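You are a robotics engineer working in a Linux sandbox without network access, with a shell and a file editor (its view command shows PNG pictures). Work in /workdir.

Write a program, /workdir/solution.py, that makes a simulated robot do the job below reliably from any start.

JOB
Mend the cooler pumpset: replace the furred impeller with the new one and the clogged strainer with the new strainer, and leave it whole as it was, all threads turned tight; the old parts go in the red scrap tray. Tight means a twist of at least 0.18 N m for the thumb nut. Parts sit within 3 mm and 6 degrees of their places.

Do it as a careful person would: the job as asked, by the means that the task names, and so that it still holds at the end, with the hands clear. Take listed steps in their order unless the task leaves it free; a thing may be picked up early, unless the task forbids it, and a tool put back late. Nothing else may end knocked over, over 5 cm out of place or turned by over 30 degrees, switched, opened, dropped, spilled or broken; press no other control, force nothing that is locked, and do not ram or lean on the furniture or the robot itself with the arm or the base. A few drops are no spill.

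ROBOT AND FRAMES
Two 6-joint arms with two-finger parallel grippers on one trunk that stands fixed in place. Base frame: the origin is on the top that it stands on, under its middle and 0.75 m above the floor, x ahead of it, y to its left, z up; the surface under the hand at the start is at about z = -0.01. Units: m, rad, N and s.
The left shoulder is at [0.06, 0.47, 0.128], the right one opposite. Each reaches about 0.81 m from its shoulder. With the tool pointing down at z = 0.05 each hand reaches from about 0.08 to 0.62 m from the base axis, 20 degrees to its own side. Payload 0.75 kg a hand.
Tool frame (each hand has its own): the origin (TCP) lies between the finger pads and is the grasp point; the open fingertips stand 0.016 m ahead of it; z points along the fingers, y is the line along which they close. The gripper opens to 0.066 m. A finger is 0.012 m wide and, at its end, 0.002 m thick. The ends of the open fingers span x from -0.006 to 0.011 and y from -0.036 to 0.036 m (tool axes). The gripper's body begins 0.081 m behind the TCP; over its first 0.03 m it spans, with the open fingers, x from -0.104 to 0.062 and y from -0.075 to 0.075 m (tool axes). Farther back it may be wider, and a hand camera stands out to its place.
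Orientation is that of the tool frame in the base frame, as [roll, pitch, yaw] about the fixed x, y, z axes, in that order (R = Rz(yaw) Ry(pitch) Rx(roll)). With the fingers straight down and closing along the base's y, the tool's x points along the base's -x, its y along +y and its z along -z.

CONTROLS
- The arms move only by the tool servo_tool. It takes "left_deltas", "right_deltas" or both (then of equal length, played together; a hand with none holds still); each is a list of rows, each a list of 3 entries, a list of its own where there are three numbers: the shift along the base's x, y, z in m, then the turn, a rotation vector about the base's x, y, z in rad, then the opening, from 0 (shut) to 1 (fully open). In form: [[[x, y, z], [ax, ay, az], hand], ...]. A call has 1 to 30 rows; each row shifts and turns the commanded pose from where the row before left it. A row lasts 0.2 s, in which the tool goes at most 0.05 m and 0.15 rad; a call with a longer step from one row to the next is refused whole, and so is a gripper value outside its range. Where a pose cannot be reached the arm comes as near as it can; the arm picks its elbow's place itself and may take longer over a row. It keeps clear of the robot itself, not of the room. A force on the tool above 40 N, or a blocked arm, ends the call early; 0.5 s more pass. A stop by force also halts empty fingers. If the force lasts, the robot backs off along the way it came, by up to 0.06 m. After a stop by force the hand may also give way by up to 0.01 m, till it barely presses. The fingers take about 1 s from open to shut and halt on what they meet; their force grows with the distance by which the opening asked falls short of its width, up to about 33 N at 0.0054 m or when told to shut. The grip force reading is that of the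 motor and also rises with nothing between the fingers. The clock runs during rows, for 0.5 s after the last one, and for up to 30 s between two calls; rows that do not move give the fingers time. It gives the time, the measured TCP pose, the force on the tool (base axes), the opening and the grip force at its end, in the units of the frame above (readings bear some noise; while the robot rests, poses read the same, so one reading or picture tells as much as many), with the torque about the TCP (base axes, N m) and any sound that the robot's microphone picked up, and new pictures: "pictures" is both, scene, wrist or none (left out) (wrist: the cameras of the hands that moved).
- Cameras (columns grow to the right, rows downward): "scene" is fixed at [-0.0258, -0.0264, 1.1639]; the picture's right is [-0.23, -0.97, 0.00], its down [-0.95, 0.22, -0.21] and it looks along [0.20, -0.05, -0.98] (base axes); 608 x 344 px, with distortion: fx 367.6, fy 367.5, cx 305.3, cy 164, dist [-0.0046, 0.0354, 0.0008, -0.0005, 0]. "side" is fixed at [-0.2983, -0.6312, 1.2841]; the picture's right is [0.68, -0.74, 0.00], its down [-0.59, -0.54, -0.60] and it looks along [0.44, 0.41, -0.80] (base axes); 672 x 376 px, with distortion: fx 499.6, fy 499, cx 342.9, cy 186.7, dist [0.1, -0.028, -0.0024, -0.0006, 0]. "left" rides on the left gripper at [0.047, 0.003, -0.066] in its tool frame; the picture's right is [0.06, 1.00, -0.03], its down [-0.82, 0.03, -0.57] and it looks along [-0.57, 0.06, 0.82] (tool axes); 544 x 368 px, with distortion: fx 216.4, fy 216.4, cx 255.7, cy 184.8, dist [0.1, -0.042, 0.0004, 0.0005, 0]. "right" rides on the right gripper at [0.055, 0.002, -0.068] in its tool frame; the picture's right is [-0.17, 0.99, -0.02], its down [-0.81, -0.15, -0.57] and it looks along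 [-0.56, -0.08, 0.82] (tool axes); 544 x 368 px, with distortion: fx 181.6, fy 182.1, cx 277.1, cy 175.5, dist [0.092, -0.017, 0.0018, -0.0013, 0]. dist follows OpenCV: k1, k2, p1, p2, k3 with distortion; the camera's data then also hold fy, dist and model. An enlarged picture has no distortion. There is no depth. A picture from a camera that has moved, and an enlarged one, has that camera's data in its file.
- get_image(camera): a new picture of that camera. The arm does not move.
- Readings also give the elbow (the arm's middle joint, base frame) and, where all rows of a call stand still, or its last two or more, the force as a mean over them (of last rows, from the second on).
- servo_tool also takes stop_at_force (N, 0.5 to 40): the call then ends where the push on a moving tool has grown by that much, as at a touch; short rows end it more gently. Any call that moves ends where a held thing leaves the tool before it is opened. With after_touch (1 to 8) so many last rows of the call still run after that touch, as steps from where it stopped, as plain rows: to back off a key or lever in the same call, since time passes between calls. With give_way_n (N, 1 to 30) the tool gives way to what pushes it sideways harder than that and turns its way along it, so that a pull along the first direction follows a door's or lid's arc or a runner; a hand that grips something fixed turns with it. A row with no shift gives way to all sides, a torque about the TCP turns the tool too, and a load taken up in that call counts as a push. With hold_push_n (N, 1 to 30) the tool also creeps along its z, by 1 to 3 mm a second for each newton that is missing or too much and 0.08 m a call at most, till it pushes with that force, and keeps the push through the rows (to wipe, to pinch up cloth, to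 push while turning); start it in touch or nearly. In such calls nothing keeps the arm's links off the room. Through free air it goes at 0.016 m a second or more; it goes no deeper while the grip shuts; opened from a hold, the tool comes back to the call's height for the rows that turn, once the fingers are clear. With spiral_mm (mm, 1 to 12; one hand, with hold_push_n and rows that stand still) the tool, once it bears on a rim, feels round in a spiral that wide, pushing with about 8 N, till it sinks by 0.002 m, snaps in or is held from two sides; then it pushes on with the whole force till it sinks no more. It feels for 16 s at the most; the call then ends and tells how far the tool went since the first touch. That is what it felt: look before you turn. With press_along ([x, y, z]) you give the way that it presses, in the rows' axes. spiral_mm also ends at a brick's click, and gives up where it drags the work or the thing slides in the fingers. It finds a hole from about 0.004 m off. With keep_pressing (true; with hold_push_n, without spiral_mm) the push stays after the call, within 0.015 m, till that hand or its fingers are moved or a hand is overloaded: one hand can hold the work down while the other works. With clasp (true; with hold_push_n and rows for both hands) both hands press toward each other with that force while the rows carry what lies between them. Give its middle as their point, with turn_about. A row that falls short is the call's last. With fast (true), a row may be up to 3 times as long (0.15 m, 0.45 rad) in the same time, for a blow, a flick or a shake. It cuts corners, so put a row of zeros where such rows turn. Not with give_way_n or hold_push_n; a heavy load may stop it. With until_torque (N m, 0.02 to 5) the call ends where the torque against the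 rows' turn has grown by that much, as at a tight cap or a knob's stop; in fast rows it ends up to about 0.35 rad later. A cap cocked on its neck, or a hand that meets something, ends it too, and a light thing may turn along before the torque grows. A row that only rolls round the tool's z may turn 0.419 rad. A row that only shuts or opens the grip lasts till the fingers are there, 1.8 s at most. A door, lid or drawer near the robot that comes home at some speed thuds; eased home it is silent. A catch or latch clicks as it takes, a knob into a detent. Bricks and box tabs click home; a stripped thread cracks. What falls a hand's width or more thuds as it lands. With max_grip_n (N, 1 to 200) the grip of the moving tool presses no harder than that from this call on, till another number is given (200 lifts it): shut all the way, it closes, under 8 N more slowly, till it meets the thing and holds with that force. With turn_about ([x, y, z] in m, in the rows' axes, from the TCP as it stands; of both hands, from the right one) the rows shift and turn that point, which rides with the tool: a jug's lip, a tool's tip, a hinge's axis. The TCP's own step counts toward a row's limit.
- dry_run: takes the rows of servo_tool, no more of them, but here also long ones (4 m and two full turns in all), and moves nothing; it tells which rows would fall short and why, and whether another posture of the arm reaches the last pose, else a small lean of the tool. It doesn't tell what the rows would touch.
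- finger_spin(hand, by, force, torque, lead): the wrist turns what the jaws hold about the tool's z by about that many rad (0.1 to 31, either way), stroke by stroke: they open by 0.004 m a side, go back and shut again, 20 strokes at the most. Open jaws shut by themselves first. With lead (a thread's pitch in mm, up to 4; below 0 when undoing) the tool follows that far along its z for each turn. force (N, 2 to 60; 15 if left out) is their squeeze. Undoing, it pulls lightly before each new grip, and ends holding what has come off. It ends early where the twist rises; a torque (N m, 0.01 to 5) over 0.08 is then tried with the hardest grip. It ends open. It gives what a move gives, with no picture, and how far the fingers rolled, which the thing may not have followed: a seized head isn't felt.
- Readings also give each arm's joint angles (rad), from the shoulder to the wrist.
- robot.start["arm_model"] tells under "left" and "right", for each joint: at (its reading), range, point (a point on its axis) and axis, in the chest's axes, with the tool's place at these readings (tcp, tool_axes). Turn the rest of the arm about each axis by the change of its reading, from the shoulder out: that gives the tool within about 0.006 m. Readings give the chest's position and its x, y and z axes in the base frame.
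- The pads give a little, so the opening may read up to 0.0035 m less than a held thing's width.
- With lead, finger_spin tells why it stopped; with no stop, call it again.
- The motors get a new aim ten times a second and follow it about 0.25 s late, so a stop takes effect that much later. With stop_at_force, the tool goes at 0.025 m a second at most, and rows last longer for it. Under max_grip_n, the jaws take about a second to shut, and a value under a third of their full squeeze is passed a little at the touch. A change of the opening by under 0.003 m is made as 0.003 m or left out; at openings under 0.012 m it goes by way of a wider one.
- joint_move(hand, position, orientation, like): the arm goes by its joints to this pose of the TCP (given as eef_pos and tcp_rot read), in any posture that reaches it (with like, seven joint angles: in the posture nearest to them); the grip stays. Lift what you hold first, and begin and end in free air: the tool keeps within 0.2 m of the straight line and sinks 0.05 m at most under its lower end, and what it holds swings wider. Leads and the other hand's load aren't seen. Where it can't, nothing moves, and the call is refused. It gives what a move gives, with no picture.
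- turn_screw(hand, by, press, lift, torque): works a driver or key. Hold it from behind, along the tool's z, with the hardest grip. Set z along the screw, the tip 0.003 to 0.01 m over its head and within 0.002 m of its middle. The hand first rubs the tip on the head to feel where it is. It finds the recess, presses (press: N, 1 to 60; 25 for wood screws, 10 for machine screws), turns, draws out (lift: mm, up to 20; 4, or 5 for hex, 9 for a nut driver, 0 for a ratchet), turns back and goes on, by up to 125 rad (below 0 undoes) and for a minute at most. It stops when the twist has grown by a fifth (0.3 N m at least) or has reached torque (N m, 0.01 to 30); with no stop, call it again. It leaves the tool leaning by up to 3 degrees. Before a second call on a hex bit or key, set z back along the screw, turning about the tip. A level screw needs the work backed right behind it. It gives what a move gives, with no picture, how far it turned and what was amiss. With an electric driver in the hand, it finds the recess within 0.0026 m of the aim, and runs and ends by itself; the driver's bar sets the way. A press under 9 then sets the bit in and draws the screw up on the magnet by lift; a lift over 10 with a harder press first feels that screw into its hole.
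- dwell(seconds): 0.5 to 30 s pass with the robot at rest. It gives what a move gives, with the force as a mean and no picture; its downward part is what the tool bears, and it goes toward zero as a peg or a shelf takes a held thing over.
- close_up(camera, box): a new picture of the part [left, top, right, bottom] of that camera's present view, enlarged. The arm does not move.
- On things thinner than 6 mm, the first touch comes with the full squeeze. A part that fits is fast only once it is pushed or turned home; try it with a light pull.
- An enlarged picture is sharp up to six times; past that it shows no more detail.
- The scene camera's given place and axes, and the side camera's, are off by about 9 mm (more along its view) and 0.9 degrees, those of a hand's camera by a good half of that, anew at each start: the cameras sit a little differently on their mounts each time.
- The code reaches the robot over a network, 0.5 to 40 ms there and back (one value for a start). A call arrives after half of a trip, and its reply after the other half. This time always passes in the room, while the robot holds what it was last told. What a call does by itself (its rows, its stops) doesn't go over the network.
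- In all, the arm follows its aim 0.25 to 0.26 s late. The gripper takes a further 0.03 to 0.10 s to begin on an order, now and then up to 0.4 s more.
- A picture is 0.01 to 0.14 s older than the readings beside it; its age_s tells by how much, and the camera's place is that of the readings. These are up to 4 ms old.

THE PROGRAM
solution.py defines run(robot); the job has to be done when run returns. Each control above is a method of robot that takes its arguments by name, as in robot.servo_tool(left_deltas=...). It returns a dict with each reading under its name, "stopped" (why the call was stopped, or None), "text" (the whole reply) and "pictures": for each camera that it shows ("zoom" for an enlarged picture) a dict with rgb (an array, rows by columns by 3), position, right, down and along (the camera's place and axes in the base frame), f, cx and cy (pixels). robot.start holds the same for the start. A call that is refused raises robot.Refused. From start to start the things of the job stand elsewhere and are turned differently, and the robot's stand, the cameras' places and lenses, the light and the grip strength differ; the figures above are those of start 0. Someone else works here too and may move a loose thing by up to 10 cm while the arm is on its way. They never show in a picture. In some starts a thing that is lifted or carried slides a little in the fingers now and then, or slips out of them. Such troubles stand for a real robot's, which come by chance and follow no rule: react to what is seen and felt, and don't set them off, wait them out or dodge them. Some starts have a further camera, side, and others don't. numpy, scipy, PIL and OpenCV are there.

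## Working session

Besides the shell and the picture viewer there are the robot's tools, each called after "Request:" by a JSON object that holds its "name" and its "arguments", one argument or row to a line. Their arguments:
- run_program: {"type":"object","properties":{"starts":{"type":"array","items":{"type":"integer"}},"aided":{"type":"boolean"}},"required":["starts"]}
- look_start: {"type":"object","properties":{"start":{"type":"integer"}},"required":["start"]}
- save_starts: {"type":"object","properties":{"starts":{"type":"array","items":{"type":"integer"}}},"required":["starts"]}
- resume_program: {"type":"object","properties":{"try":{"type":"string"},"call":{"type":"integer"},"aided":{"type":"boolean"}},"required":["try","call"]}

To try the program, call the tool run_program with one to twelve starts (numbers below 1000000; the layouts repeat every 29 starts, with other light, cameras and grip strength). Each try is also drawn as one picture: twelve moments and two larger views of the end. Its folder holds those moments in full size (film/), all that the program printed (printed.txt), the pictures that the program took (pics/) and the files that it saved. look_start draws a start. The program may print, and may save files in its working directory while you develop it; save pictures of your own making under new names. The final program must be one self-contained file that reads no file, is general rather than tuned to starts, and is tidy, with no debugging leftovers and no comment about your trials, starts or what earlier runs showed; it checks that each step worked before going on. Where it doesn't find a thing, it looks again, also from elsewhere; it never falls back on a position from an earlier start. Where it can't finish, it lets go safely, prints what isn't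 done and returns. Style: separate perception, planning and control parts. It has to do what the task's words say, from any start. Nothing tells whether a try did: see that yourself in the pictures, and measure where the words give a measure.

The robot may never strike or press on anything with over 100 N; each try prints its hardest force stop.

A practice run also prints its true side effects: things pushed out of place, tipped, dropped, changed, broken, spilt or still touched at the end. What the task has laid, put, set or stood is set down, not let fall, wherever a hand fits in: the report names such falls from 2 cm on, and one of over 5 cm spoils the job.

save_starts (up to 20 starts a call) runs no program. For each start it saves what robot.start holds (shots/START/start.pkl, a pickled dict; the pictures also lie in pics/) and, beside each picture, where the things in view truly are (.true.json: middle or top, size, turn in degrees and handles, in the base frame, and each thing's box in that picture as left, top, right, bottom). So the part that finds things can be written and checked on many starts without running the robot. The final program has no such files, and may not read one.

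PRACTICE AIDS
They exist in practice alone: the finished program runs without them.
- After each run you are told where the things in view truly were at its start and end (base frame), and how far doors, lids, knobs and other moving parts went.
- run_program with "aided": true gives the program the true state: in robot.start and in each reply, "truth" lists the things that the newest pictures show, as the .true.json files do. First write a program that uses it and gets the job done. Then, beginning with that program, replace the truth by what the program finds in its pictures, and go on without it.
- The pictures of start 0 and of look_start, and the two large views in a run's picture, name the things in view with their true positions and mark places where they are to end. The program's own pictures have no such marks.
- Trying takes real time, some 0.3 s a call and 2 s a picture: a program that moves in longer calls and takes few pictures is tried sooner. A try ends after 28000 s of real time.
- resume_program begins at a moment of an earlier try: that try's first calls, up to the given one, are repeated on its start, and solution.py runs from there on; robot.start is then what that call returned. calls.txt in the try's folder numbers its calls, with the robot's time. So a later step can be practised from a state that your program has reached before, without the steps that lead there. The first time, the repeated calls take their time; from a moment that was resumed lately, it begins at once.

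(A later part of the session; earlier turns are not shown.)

Request:
{"name": "run_program", "arguments": {
  "starts": [14],
  "aided": true
}}

```text
start 14: the program ran to its end; ended at 1 s after 10 calls; force stops 0; side effects: none; picture: runs/002_start14/film.png
truly, at the start (base frame, m): new impeller middle [0.243, -0.177, 0.013], turned 111.0 degrees; pump cover middle [0.329, -0.075, 0.137], turned -90.0 degrees; new strainer middle [0.383, -0.244, 0.015], turned 79.0 degrees; thumb nut middle [0.329, -0.024, 0.162], turned 115.0 degrees; thumb nut middle [0.33, -0.126, 0.162], turned 145.0 degrees; clogged strainer middle [0.329, -0.075, 0.15], turned -90.0 degrees; red scrap tray top [0.196, 0.243, 0.001], turned -116.0 degrees; red scrap tray middle [0.196, 0.243, 0.012], turned -116.0 degrees; peg block middle [0.285, -0.493, 0.019], turned -84.0 degrees; cooler pumpset leaflet middle [0.661, -0.284, 0.13], turned -89.0 degrees
truly, at the end (base frame, m): new impeller middle [0.243, -0.177, 0.013], turned 111.0 degrees; pump cover middle [0.329, -0.075, 0.137], turned -90.0 degrees; new strainer middle [0.383, -0.244, 0.015], turned 79.0 degrees; thumb nut middle [0.329, -0.024, 0.162], turned 115.0 degrees; thumb nut middle [0.33, -0.126, 0.162], turned 145.0 degrees; clogged strainer middle [0.329, -0.075, 0.15], turned -90.0 degrees; red scrap tray top [0.196, 0.243, 0.001], turned -116.0 degrees; red scrap tray middle [0.196, 0.243, 0.012], turned -116.0 degrees; peg block middle [0.285, -0.493, 0.019], turned -84.0 degrees; cooler pumpset leaflet middle [0.661, -0.284, 0.13], turned -89.0 degrees
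.5723, -0.6414, -0.511 ]), 'f': 7980.4, 'cx': -747.6, 'cy': -125.5, 'age_s': 0.122} (378, 672, 3) dict_keys(['stopped', 'text', '16.14 times; it has an f, cx and cy of its own', 'truth', 'pictures'])
side new strainer {'position': array([-0.4852,  0.9652,  0.8818]), 'right': array([-0.7462, -0.6658,  0.    ]), 'down': array([-0.3402,  0.3813, -0.8596]), 'along': array([ 0.5723, -0.6414, -0.511 ]), 'f': 5350.5, 'cx': -148.1, 'cy': 226.5, 'age_s': 0.105} (378, 672, 3) dict_keys(['stopped', 'text', '10.82 times; it has an f, cx and cy of its own', 'truth', 'pictures'])
side peg block {'position': array([-0.4852,  0.9652,  0.8818]), 'right': array([-0.7462, -0.6658,  0.    ]), 'down': array([-0.3402,  0.3813, -0.8596]), 'along': array([ 0.5723, -0.6414, -0.511 ]), 'f': 5686.5, 'cx': -891.8, 'cy': 434.1, 'age_s': 0.131} (378, 672, 3) dict_keys(['stopped', 'text', '11.50 times; it has an f, cx and cy of its own', 'truth', 'pictures'])
-12 is not a number from 0 to 344
scene pump cover {'position': array([0.0288, 0.151 , 1.2141]), 'right': array([-0.2598, -0.9657,  0.    ]), 'down': array([-0.9399,  0.2529, -0.2293]), 'along': array([ 0.2214, -0.0596, -0.9734]), 'f': 2185.5, 'cx': 36.2, 'cy': 353.8, 'age_s': 0.105} (346, 608, 3) dict_keys(['stopped', 'text', '6.30 times; it has an f, cx and cy of its own', 'truth', 'pictures'])
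scene new impeller {'position': array([0.0288, 0.151 , 1.2141]), 'right': array([-0.2598, -0.9657,  0.    ]), 'down': array([-0.9399,  0.2529, -0.2293]), 'along': array([ 0.2214, -0.0596, -0.9734]), 'f': 5382.8, 'cx': -819.9, 'cy': 216.2, 'age_s': 0.124} (346, 608, 3) dict_keys(['stopped', 'text', '15.51 times; it has an f, cx and cy of its own', 'truth', 'pictures'])
scene new strainer {'position': array([0.0288, 0.151 , 1.2141]), 'right': array([-0.2598, -0.9657,  0.    ]), 'down': array([-0.9399,  0.2529, -0.2293]), 'along': array([ 0.2214, -0.0596, -0.9734]), 'f': 3633.4, 'cx': -517.3, 'cy': 630.6, 'age_s': 0.11} (346, 608, 3) dict_keys(['stopped', 'text', '10.47 times; it has an f, cx and cy of its own', 'truth', 'pictures'])
scene peg block {'position': array([0.0288, 0.151 , 1.2141]), 'right': array([-0.2598, -0.9657,  0.    ]), 'down': array([-0.9399,  0.2529, -0.2293]), 'along': array([ 0.2214, -0.0596, -0.9734]), 'f': 3519.0, 'cx': -1243.4, 'cy': 540.5, 'age_s': 0.106} (346, 608, 3) dict_keys(['stopped', 'text', '10.14 times; it has an f, cx and cy of its own', 'truth', 'pictures'])
10.14 times; it has an f, cx and cy of its own
```

```bash
cd /workdir; ls -R runs/002_start14 | head -70; head -c 3000 runs/002_start14/printed.txt; cat > mont.py <<'E'
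import sys
from PIL import Image, ImageDraw
out=sys.argv[1]; n=int(sys.argv[2]); fs=sys.argv[3:]
ims=[Image.open(f).convert('RGB') for f in fs]
w=max(i.width for i in ims);h=max(i.height for i in ims)
W=Image.new('RGB',(n*w,-(-len(ims)//n)*h))
for k,i in enumerate(ims):
    ImageDraw.Draw(i).text((2,2),fs[k].split('/')[-1],fill=(255,255,0))
    W.paste(i,((k%n)*w,(k//n)*h))
W.save(out)
E
python3 mont.py pics/m.png 3 runs/002_start14/s*.png
```

```text
runs/002_start14:
calls.txt
film
film.png
pics
printed.txt
scene_new_impeller.png
scene_new_strainer.png
scene_peg_block.png
scene_pump_cover.png
side_cooler_pumpset_leaflet.png
side_new_impeller.png
side_new_strainer.png
side_peg_block.png
side_pump_cover.png
solution.py

runs/002_start14/film:
00_0s.png
01_0s.png
02_0s.png
03_0s.png
04_0s.png
05_0s.png
06_1s.png
07_1s.png
08_1s.png
09_1s.png
10_1s.png
11_1s.png

runs/002_start14/pics:
000_left.json
000_left.png
000_right.json
000_right.png
000_scene.json
000_scene.png
000_side.json
000_side.png
001_zoom.json
001_zoom.png
002_zoom.json
002_zoom.png
003_zoom.json
003_zoom.png
004_zoom.json
004_zoom.png
005_zoom.json
005_zoom.png
006_zoom.json
006_zoom.png
007_zoom.json
007_zoom.png
008_zoom.json
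008_zoom.png
009_zoom.json
009_zoom.png
[{'name': 'new impeller', 'centre': [0.243, -0.177, 0.013], 'size': [0.047, 0.044, 0.031], 'yaw': 111.0, 'tilt': 0, 'foot_top_z': [-0.003, 0.028]}, {'name': 'pump cover', 'centre': [0.329, -0.075, 0.137], 'size': [0.123, 0.062, 0.018], 'yaw': -90.0, 'tilt': 0, 'foot_top_z': [0.129, 0.146]}, {'name': 'new strainer', 'centre': [0.383, -0.244, 0.015], 'size': [0.123, 0.062, 0.035], 'yaw': 79.0, 'tilt': 0, 'foot_top_z': [-0.003, 0.032]}, {'name': 'thumb nut', 'centre': [0.329, -0.024, 0.162], 'size': [0.026, 0.026, 0.047], 'yaw': 115.0, 'tilt': 0, 'foot_top_z': [0.138, 0.185]}, {'name': 'thumb nut', 'centre': [0.33, -0.126, 0.162], 'size': [0.026, 0.026, 0.047], 'yaw': 145.0, 'tilt': 0, 'foot_top_z': [0.138, 0.185]}, {'name': 'clogged strainer', 'centre': [0.329, -0.075, 0.15], 'size': [0.123, 0.062, 0.035], 'yaw': -90.0, 'tilt': 0, 'foot_top_z': [0.133, 0.167]}, {'name': 'red scrap tray', 'top': [0.196, 0.243, 0.001], 'size': [0.169, 0.158], 'yaw': -116.0}, {'name': 'red scrap tray', 'centre': [0.196, 0.243, 0.012], 'size': [0.178, 0.169, 0.03], 'yaw': -116.0, 'tilt': 0, 'foot_top_z': [-0.003, 0.027]}, {'name': 'peg block', 'centre': [0.285, -0.493, 0.019], 'size': [0.109, 0.043, 0.026], 'yaw': -84.0, 'tilt': 90, 'foot_top_z': [-0.003, 0.041]}, {'name': 'cooler pumpset leaflet', 'centre': [0.661, -0.284, 0.13], 'size': [0.419, 0.192, 0.265], 'yaw': -89.0, 'tilt': 0, 'foot_top_z': [-0.003, 0.262]}]
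side cooler pumpset leaflet {'position': array([-0.4852,  0.9652,  0.8818]), 'right': array([-0.7462, -0.6658,  0.    ]), 'down': array([-0.3402,  0.3813, -0.8596]), 'along': array([ 0.5723, -0.6414, -0.511 ]), 'f': 1864.0, 'cx': 361.0, 'cy': 411.3, 'age_s': 0.11} (378, 672, 3) dict_keys(['stopped', 'text', '3.77 times; it has an f, cx and cy of its own', 'truth', 'pictures'])
side pump cover {'position': array([-0.4852,  0.9652,  0.8818]), 'right': array([-0.7462, -0.6658,  0.    ]), 'down': array([-0.3402,  0.3813, -0.8596]), 'along': array([ 0.5723, -0.6414, -0.511 ]), 'f': 3177.0, 'cx': 160.9, 'cy': 262.3, 'age_s': 0.106} (378, 672, 3) dict_keys(['stopped', 'text', '6.42 times; it has an f, cx and cy of its own', 'truth', 'pictures'])
side new impeller {'position': array([-0.4852,  0.9652,  0.8818]), 'right': array([-0.7462, -0.6658,  0.    ]), 'down': array([-0.3402,  0.3813, -0.8596]), 'along': array([ 0.5723, -0.6414, -0.511 ]), 'f': 7980.4, 'cx': -747.6, 'cy': -125.5, 'age_s': 0.122} (378, 672, 3) dict_keys(['stopped', 'text', '16.14 times; it has an f, cx and cy of its own', 'truth', 'pictures'])
side new strainer {'position': array([-0.4852,  0.9652,  0.8818]), 'right': array([-0.7462, -0.6658,  0.    ]), 'down': array([-0.3402,  0.3813, -0.8596]), 'along': array([ 0.5723, -0.6414, -0.511 ]), 'f': 5350.5, 'cx': -148.1, 'cy': 226.5, 'age_s': 0.105} (378, 672, 3) dict_keys(['stopped', 'text', '10.82 times; it has an f, cx and cy of its own', 'truth', 'pictures'])
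side peg block {'position': array([-0.4852,  0.9652,  0.8818]), 'right': array([-0.746
```

View /workdir/pics/m.png

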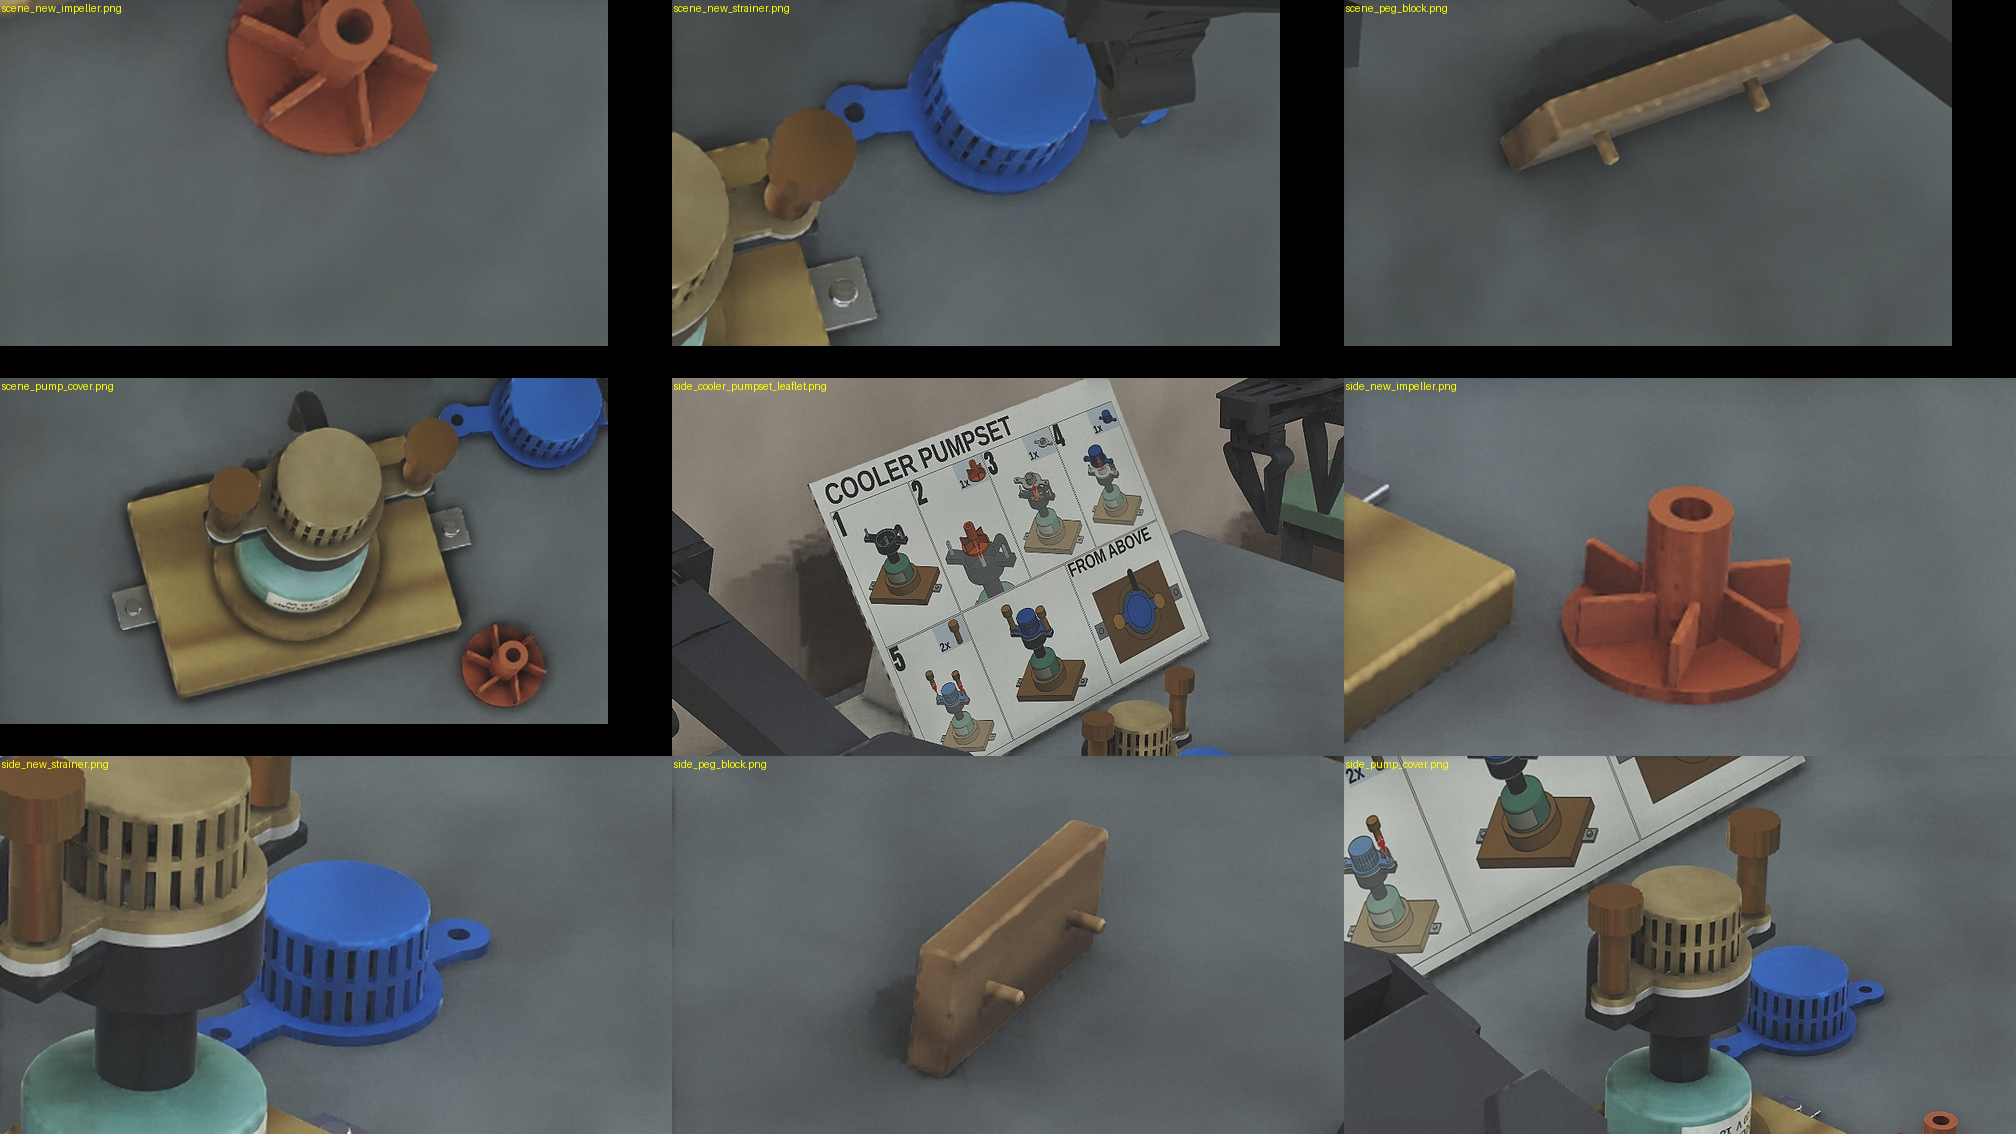

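```bash
cd /workdir; cat > solution.py <<'E'
import numpy as np
from PIL import Image
def run(robot):
    s=robot.start
    k=0
    for v in (30,70):
      for u in (340,390,440):
        o=robot.close_up(camera='scene',box=[u,v-(u-340)//4,u+80,v+45-(u-340)//4]); k+=1
        Image.fromarray(o['pictures']['zoom']['rgb']).save(f"z{k}.png")
E
python3 - <<'E'
from PIL import Image
import pickle
W=Image.new('RGB',(3*672,5*376))
for i in range(15):
    W.paste(Image.open(f'shots/{i}/pics/000_side.png'),((i%3)*672,(i//3)*376))
    print(i,pickle.load(open(f'shots/{i}/start.pkl','rb'))['pictures']['side']['position'])
W.save('pics/all.png')
E
```

```text
0 [-0.2983 -0.6312  1.2841]
1 [-0.2975  0.5719  0.8652]
2 [0.6236 0.2803 0.9816]
3 [-0.8326  0.744   1.4495]
4 [-0.2441  0.725   1.2871]
5 [-0.3092 -0.9979  1.5899]
6 [-0.2198 -1.0748  1.461 ]
7 [-0.4308 -0.7479  1.027 ]
8 [ 0.2377 -0.7316  0.6729]
9 [-0.4818  0.7818  1.5867]
10 [-0.2125  0.6437  0.9064]
11 [-0.3038  0.5293  0.7898]
12 [-0.2007  0.3883  1.0985]
13 [-0.3173 -0.7326  1.1817]
14 [-0.4852  0.9652  0.8818]
```

Request:
{"name": "run_program", "arguments": {
  "starts": [4],
  "aided": true
}}

```text
start 4: the program ran to its end; ended at 1 s after 6 calls; force stops 0; side effects: none; picture: runs/003_start4/film.png
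truly, at the start (base frame, m): new impeller middle [0.177, -0.091, 0.012], turned -132.0 degrees; pump cover middle [0.289, -0.069, 0.144], turned -86.0 degrees; new strainer middle [0.1, -0.269, 0.014], turned -107.0 degrees; thumb nut middle [0.285, -0.015, 0.17], turned 90.0 degrees; thumb nut middle [0.293, -0.123, 0.168], turned -86.0 degrees; clogged strainer middle [0.289, -0.069, 0.157], turned -86.0 degrees; red scrap tray top [0.37, 0.226, 0.0], turned -118.0 degrees; peg block middle [0.324, -0.446, 0.019], turned -117.0 degrees; cooler pumpset leaflet middle [0.583, -0.198, 0.119], turned -70.0 degrees; red scrap tray middle [0.37, 0.226, 0.011], turned -118.0 degrees
truly, at the end (base frame, m): new impeller middle [0.177, -0.091, 0.012], turned -132.0 degrees; pump cover middle [0.289, -0.069, 0.144], turned -86.0 degrees; new strainer middle [0.1, -0.269, 0.014], turned -107.0 degrees; thumb nut middle [0.285, -0.015, 0.17], turned 90.0 degrees; thumb nut middle [0.293, -0.123, 0.168], turned -86.0 degrees; clogged strainer middle [0.289, -0.069, 0.157], turned -86.0 degrees; red scrap tray top [0.37, 0.226, 0.0], turned -118.0 degrees; peg block middle [0.324, -0.446, 0.019], turned -117.0 degrees; cooler pumpset leaflet middle [0.583, -0.198, 0.119], turned -70.0 degrees; red scrap tray middle [0.37, 0.226, 0.011], turned -118.0 degrees
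```

```bash
cd /workdir; python3 mont.py pics/m.png 3 runs/003*/z*.png
```

```text
(no output)
```

View /workdir/pics/m.png

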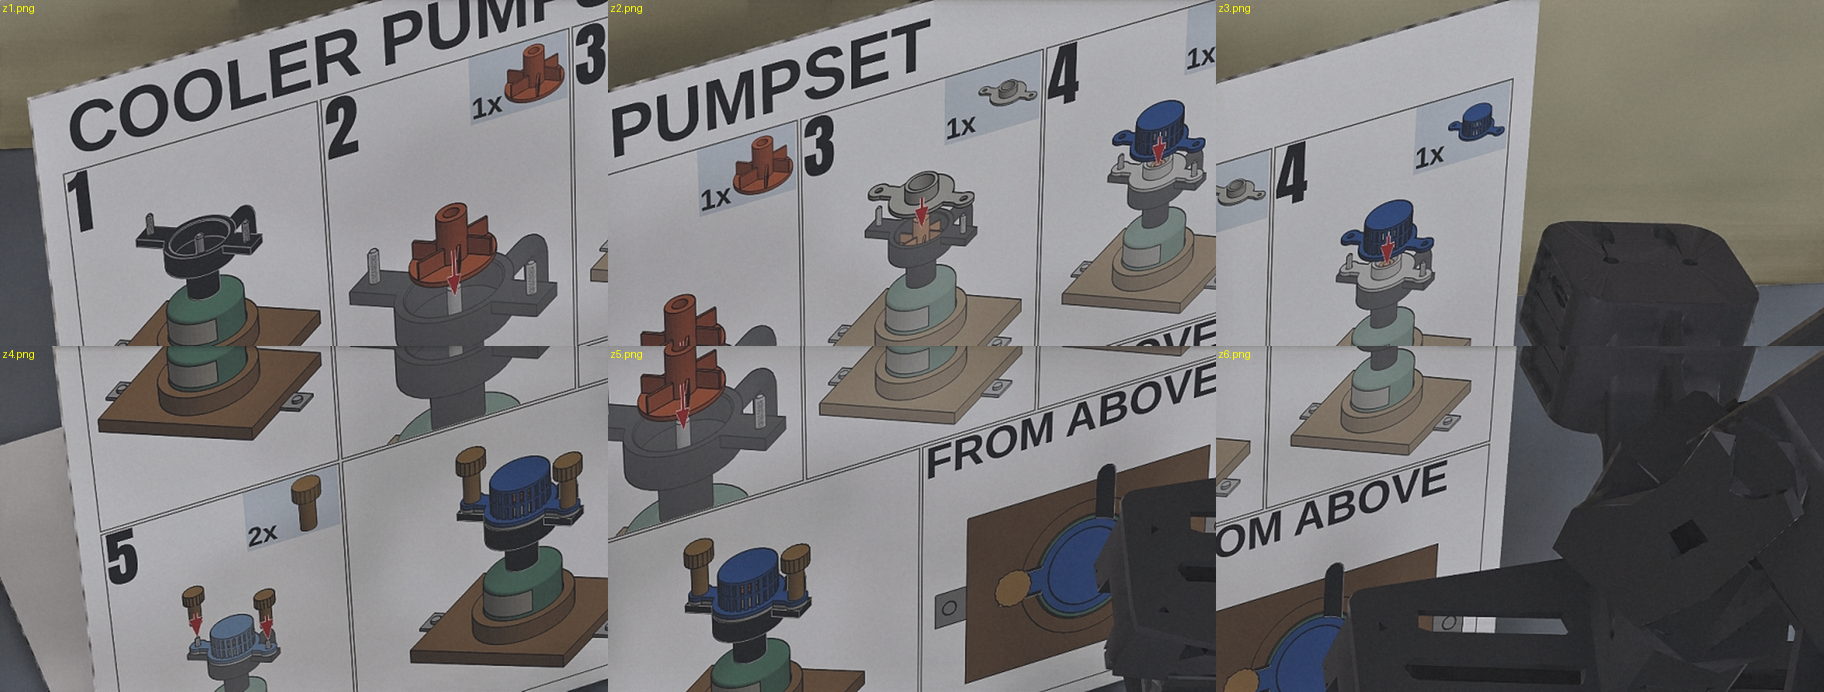

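View /workdir/pics/all.png

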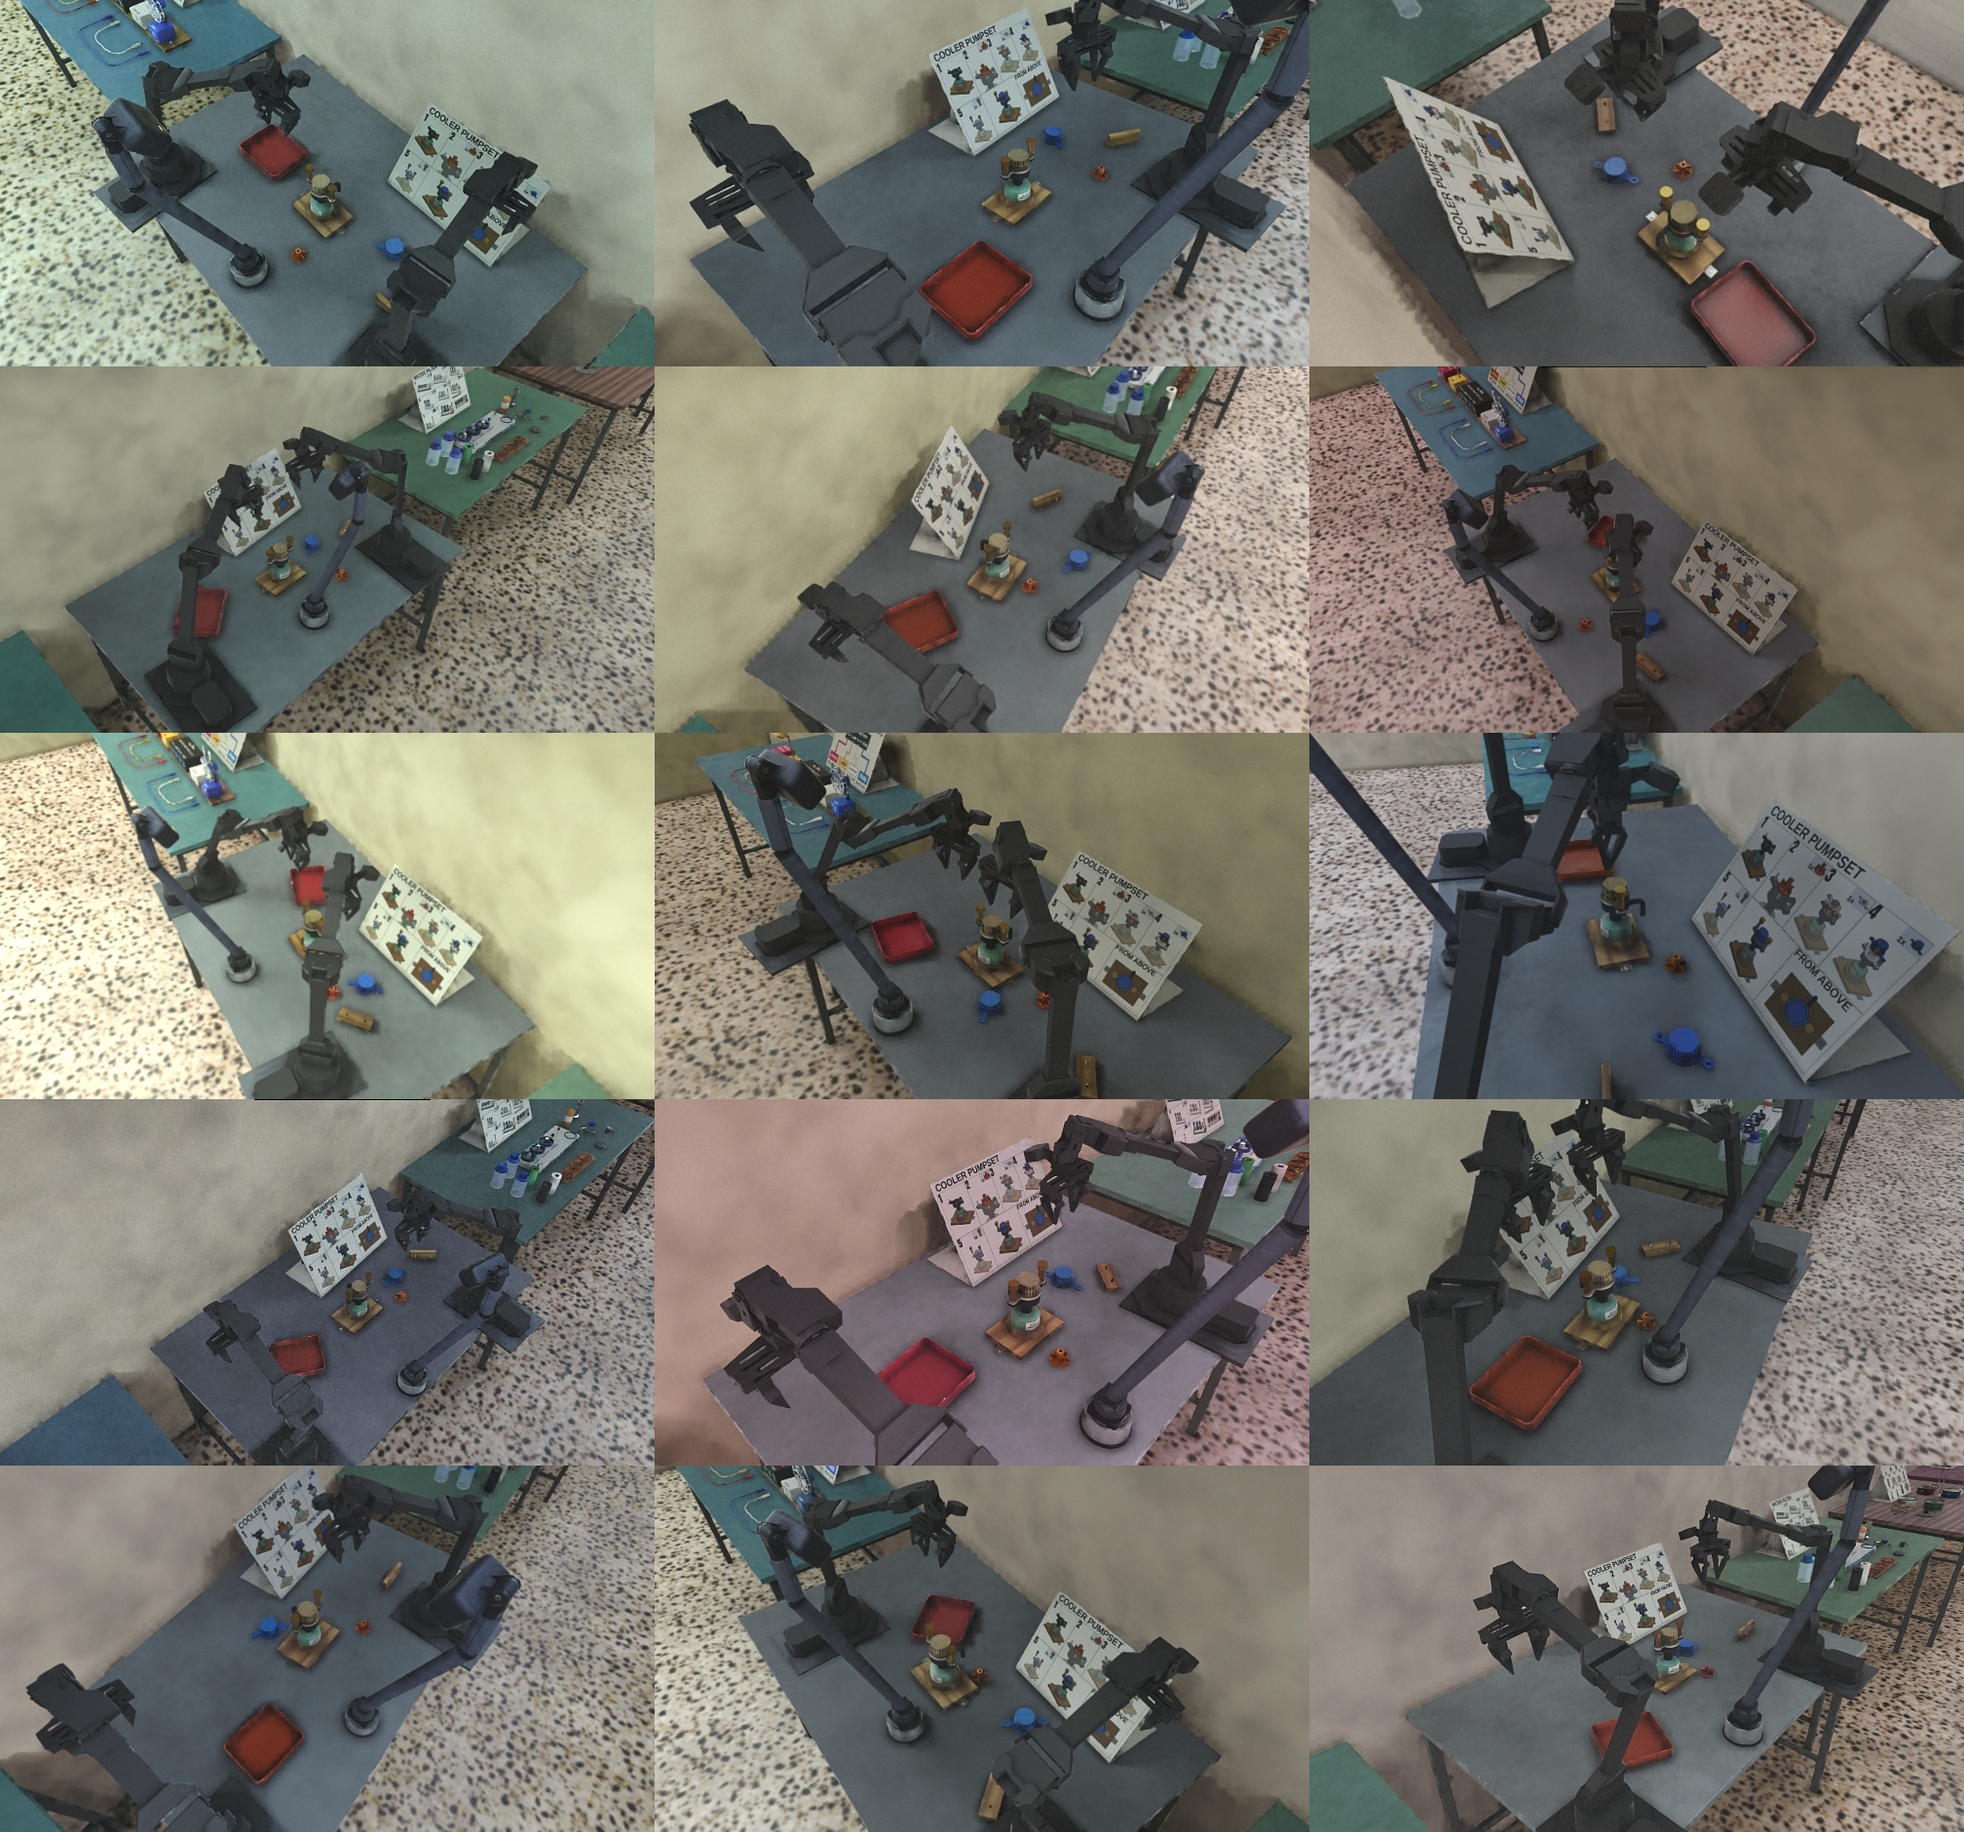

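```bash
cd /workdir; cat > solution.py <<'E'
import numpy as np, pickle, time
from scipy.spatial.transform import Rotation as Rot
np.set_printoptions(precision=2,suppress=True,linewidth=200)
DOWN=np.diag([-1.,1,-1])
class Arm:
    def __init__(s,robot,side):
        s.r=robot;s.side=side;s.read(robot.start);s.cp=s.p.copy();s.cR=s.R.copy();s.g=1.
    def read(s,o):
        s.o=o;s.p=np.array(o[s.side+'_eef_pos']);s.R=Rot.from_euler('xyz',o[s.side+'_tcp_rot']).as_matrix()
    def go(s,p,R=None,g=None,still=0,**k):
        R=s.cR if R is None else R
        if g is not None:s.g=g
        d=np.array(p)-s.cp;w=Rot.from_matrix(R@s.cR.T).as_rotvec()
        n=int(max(1,np.ceil(np.linalg.norm(d)/.03),np.ceil(np.linalg.norm(w)/.12)))
        o=s.r.servo_tool(**{s.side+'_deltas':[[list(d/n),list(w/n),s.g]]*n+[[[0,0,0],[0,0,0],s.g]]*still},**k)
        s.cp=np.array(p,float);s.cR=R;s.read(o)
        print(f"t {o['t']:.1f} cmd",s.cp*1e3,'err',(s.p-s.cp)*1e3,np.degrees(Rot.from_matrix(s.R@s.cR.T).as_rotvec()),'F',o[s.side+'_force'],o[s.side+'_moment'],o[s.side+'_joint angles'],o[s.side+'_gripper_width'],o['stopped'])
        return o
def run(robot):
    T={t['name']:t for t in robot.start['truth'] if 'centre' in t}
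    c=np.array(T['clogged strainer']['centre'])
    a=Arm(robot,'right');log=[]
    def snap(tag,z=2.2):
        o=robot.get_image(camera='right')
        log.append((tag,a.o,o['pictures']['right']))
        w,h=544/z,368/z
        o=robot.close_up(camera='right',box=[272-w/2,150-h/2,272+w/2,150+h/2])
        log.append((tag+'z',a.o,o['pictures']['zoom']))
    p=c+[0,0,.09]
    o=a.go(p,DOWN);print(o['text'])
    a.go(p);a.go(p,still=4)
    snap('a')
    for ax in range(3):
        for st in [1,1,1,1,1,1,-1,-1,-1,-1,-1,-1,-1,-1,-1,-1,-1,-1]:
            q=a.cp.copy();q[ax]+=st*.001;a.go(q)
        print()
    snap('b')
    a.go(c+[0,0,.06]);snap('c')
    for yaw in (-1.5,-.75,.75,1.5):
        a.go(c+[0,0,.08],Rot.from_rotvec([0,0,yaw]).as_matrix()@DOWN);snap(f'y{yaw}')
    a.go(c+[0,0,.15],DOWN);snap('d')
    s=np.array(T['new strainer']['centre'])
    a.go(s+[0,0,.25]);snap('s0')
    a.go(s+[0,0,.08]);snap('s1')
    s=np.array(T['new impeller']['centre'])
    a.go(s+[0,0,.08]);snap('i1',3)
    for g in (.6,.3,0):
        a.go(a.cp,g=g,still=2);snap(f'g{g}')
    pickle.dump(log,open('log.pkl','wb'))
E
```

```text
(no output)
```

Request:
{"name": "run_program", "arguments": {
  "starts": [1],
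  "aided": true
}}

```text
start 1: the program ran to its end; ended at 70 s after 97 calls; force stops 0; side effects: none; picture: runs/004_start1/film.png
truly, at the start (base frame, m): new impeller middle [0.251, -0.337, 0.008], turned 153.0 degrees; pump cover middle [0.338, -0.091, 0.126], turned -85.0 degrees; new strainer middle [0.457, -0.371, 0.01], turned 160.0 degrees; thumb nut middle [0.333, -0.043, 0.147], turned -85.0 degrees; thumb nut middle [0.342, -0.139, 0.149], turned -44.0 degrees; clogged strainer middle [0.338, -0.091, 0.137], turned -85.0 degrees; red scrap tray top [0.197, 0.176, -0.002], turned -86.0 degrees; peg block middle [0.303, -0.511, 0.015], turned -117.0 degrees
truly, at the end (base frame, m): new impeller middle [0.251, -0.337, 0.008], turned 153.0 degrees; pump cover middle [0.338, -0.091, 0.126], turned -85.0 degrees; new strainer middle [0.457, -0.371, 0.01], turned 160.0 degrees; thumb nut middle [0.333, -0.043, 0.147], turned -85.0 degrees; thumb nut middle [0.342, -0.139, 0.149], turned -44.0 degrees; clogged strainer middle [0.338, -0.091, 0.137], turned -85.0 degrees; red scrap tray top [0.197, 0.176, -0.002], turned -86.0 degrees; peg block middle [0.303, -0.511, 0.015], turned -117.0 degrees; cooler pumpset leaflet middle [0.684, -0.342, 0.133], turned -84.0 degrees
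0.6   1.7 -13.3] [-1.29  0.92 -0.02] F [11.6, 16.7, 6.4] [-0.27, 0.13, -0.01] [0.942, 0.394, 0.0, 1.086, 0.0, 1.689, 0.941] 0.0659 None
t 43.3 cmd [332. -97. 222.] err [  0.5   1.6 -14.9] [-1.41  1.03 -0.02] F [12.2, 18.1, 6.9] [-0.29, 0.11, -0.03] [0.942, 0.394, 0.0, 1.094, 0.0, 1.682, 0.941] 0.0659 None
t 44.0 cmd [332. -97. 221.] err [  0.4   1.4 -14.4] [-1.41  1.03 -0.02] F [12.6, 17.6, 6.4] [-0.33, 0.08, 0.02] [0.942, 0.393, 0.0, 1.098, 0.0, 1.681, 0.941] 0.0659 None

t 44.8 cmd [338. -91. 197.] err [-2.1 -0.2 -1.5] [-0.21  0.11  0.03] F [4.1, 6.1, 6.2] [-0.24, 0.12, -0.02] [0.941, 0.393, 0.0, 1.134, 0.0, 1.618, 0.939] 0.0659 None
t 48.0 cmd [338. -91. 217.] err [-1.2 -2.4 -1.3] [-1.35 -0.42  0.26] F [-8.5, -13.9, -6.9] [0.18, -0.01, 0.07] [0.944, 0.403, 0.0, 1.054, -0.019, 1.7, 2.436] 0.0659 None
t 50.0 cmd [338. -91. 217.] err [-1.5 -0.9 -3.4] [-0.91 -0.25 -0.09] F [-9.4, -11.7, -6.0] [0.26, -0.14, -0.03] [0.944, 0.403, 0.0, 1.059, -0.012, 1.689, 1.695] 0.0659 None
t 53.2 cmd [338. -91. 217.] err [-1.2 -1.  -5.2] [-0.11  0.84 -0.2 ] F [-7.8, -9.6, -7.2] [0.14, -0.15, -0.02] [0.934, 0.403, 0.0, 1.066, 0.01, 1.684, 0.188] 0.0659 None
t 55.2 cmd [338. -91. 217.] err [-2.1 -1.6 -4.7] [-0.26  1.2  -0.26] F [-7.1, -7.9, -5.3] [0.14, -0.15, -0.05] [0.934, 0.403, 0.0, 1.065, 0.016, 1.691, -0.562] 0.0659 None
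t 58.4 cmd [338. -91. 287.] err [-1.1 -2.2 -0.7] [0.21 0.   0.32] F [-12.2, -18.6, -14.2] [0.22, -0.15, 0.0] [0.935, 0.482, 0.0, 0.677, 0.003, 1.979, 0.932] 0.0659 None
t 61.2 cmd [ 457. -371.  260.] err [ 0.2 -0.8 -8.3] [ 0.32  1.32 -0.04] F [12.8, 4.0, 7.7] [-0.13, 0.26, -0.05] [0.237, 0.194, 0.0, 1.243, 0.01, 1.726, 0.239] 0.0659 None
t 63.0 cmd [ 457. -371.   90.] err [-2.8 -1.8  6.3] [ 0.72 -0.4  -0.03] F [2.2, 1.0, 5.4] [-0.04, 0.21, -0.04] [0.237, 0.227, 0.0, 1.723, 0.01, 1.183, 0.232] 0.0659 None
t 65.0 cmd [ 251. -337.   88.] err [ 0.  -3.5 -1. ] [0.21 0.29 0.02] F [9.6, 4.5, -1.0] [0.12, -0.04, 0.01] [0.59, -0.297, 0.0, 2.374, 0.007, 1.068, 0.586] 0.0659 None
t 66.6 cmd [ 251. -337.   88.] err [-0.9 -3.6 -0.9] [0.21 0.29 0.02] F [9.1, 5.4, -1.9] [0.03, -0.13, 0.05] [0.592, -0.3, 0.0, 2.377, 0.007, 1.068, 0.588] 0.04 None
t 68.0 cmd [ 251. -337.   88.] err [-1.3 -3.8 -1.2] [0.21 0.4  0.02] F [9.7, 4.9, 0.0] [-0.14, 0.08, 0.06] [0.592, -0.3, 0.0, 2.379, 0.007, 1.068, 0.588] 0.02 None
t 69.8 cmd [ 251. -337.   88.] err [-1.3 -3.8 -1.2] [0.21 0.4  0.02] F [8.9, 5.9, -2.0] [0.07, -0.23, 0.05] [0.592, -0.3, 0.0, 2.379, 0.007, 1.068, 0.588] 0.0 None
```

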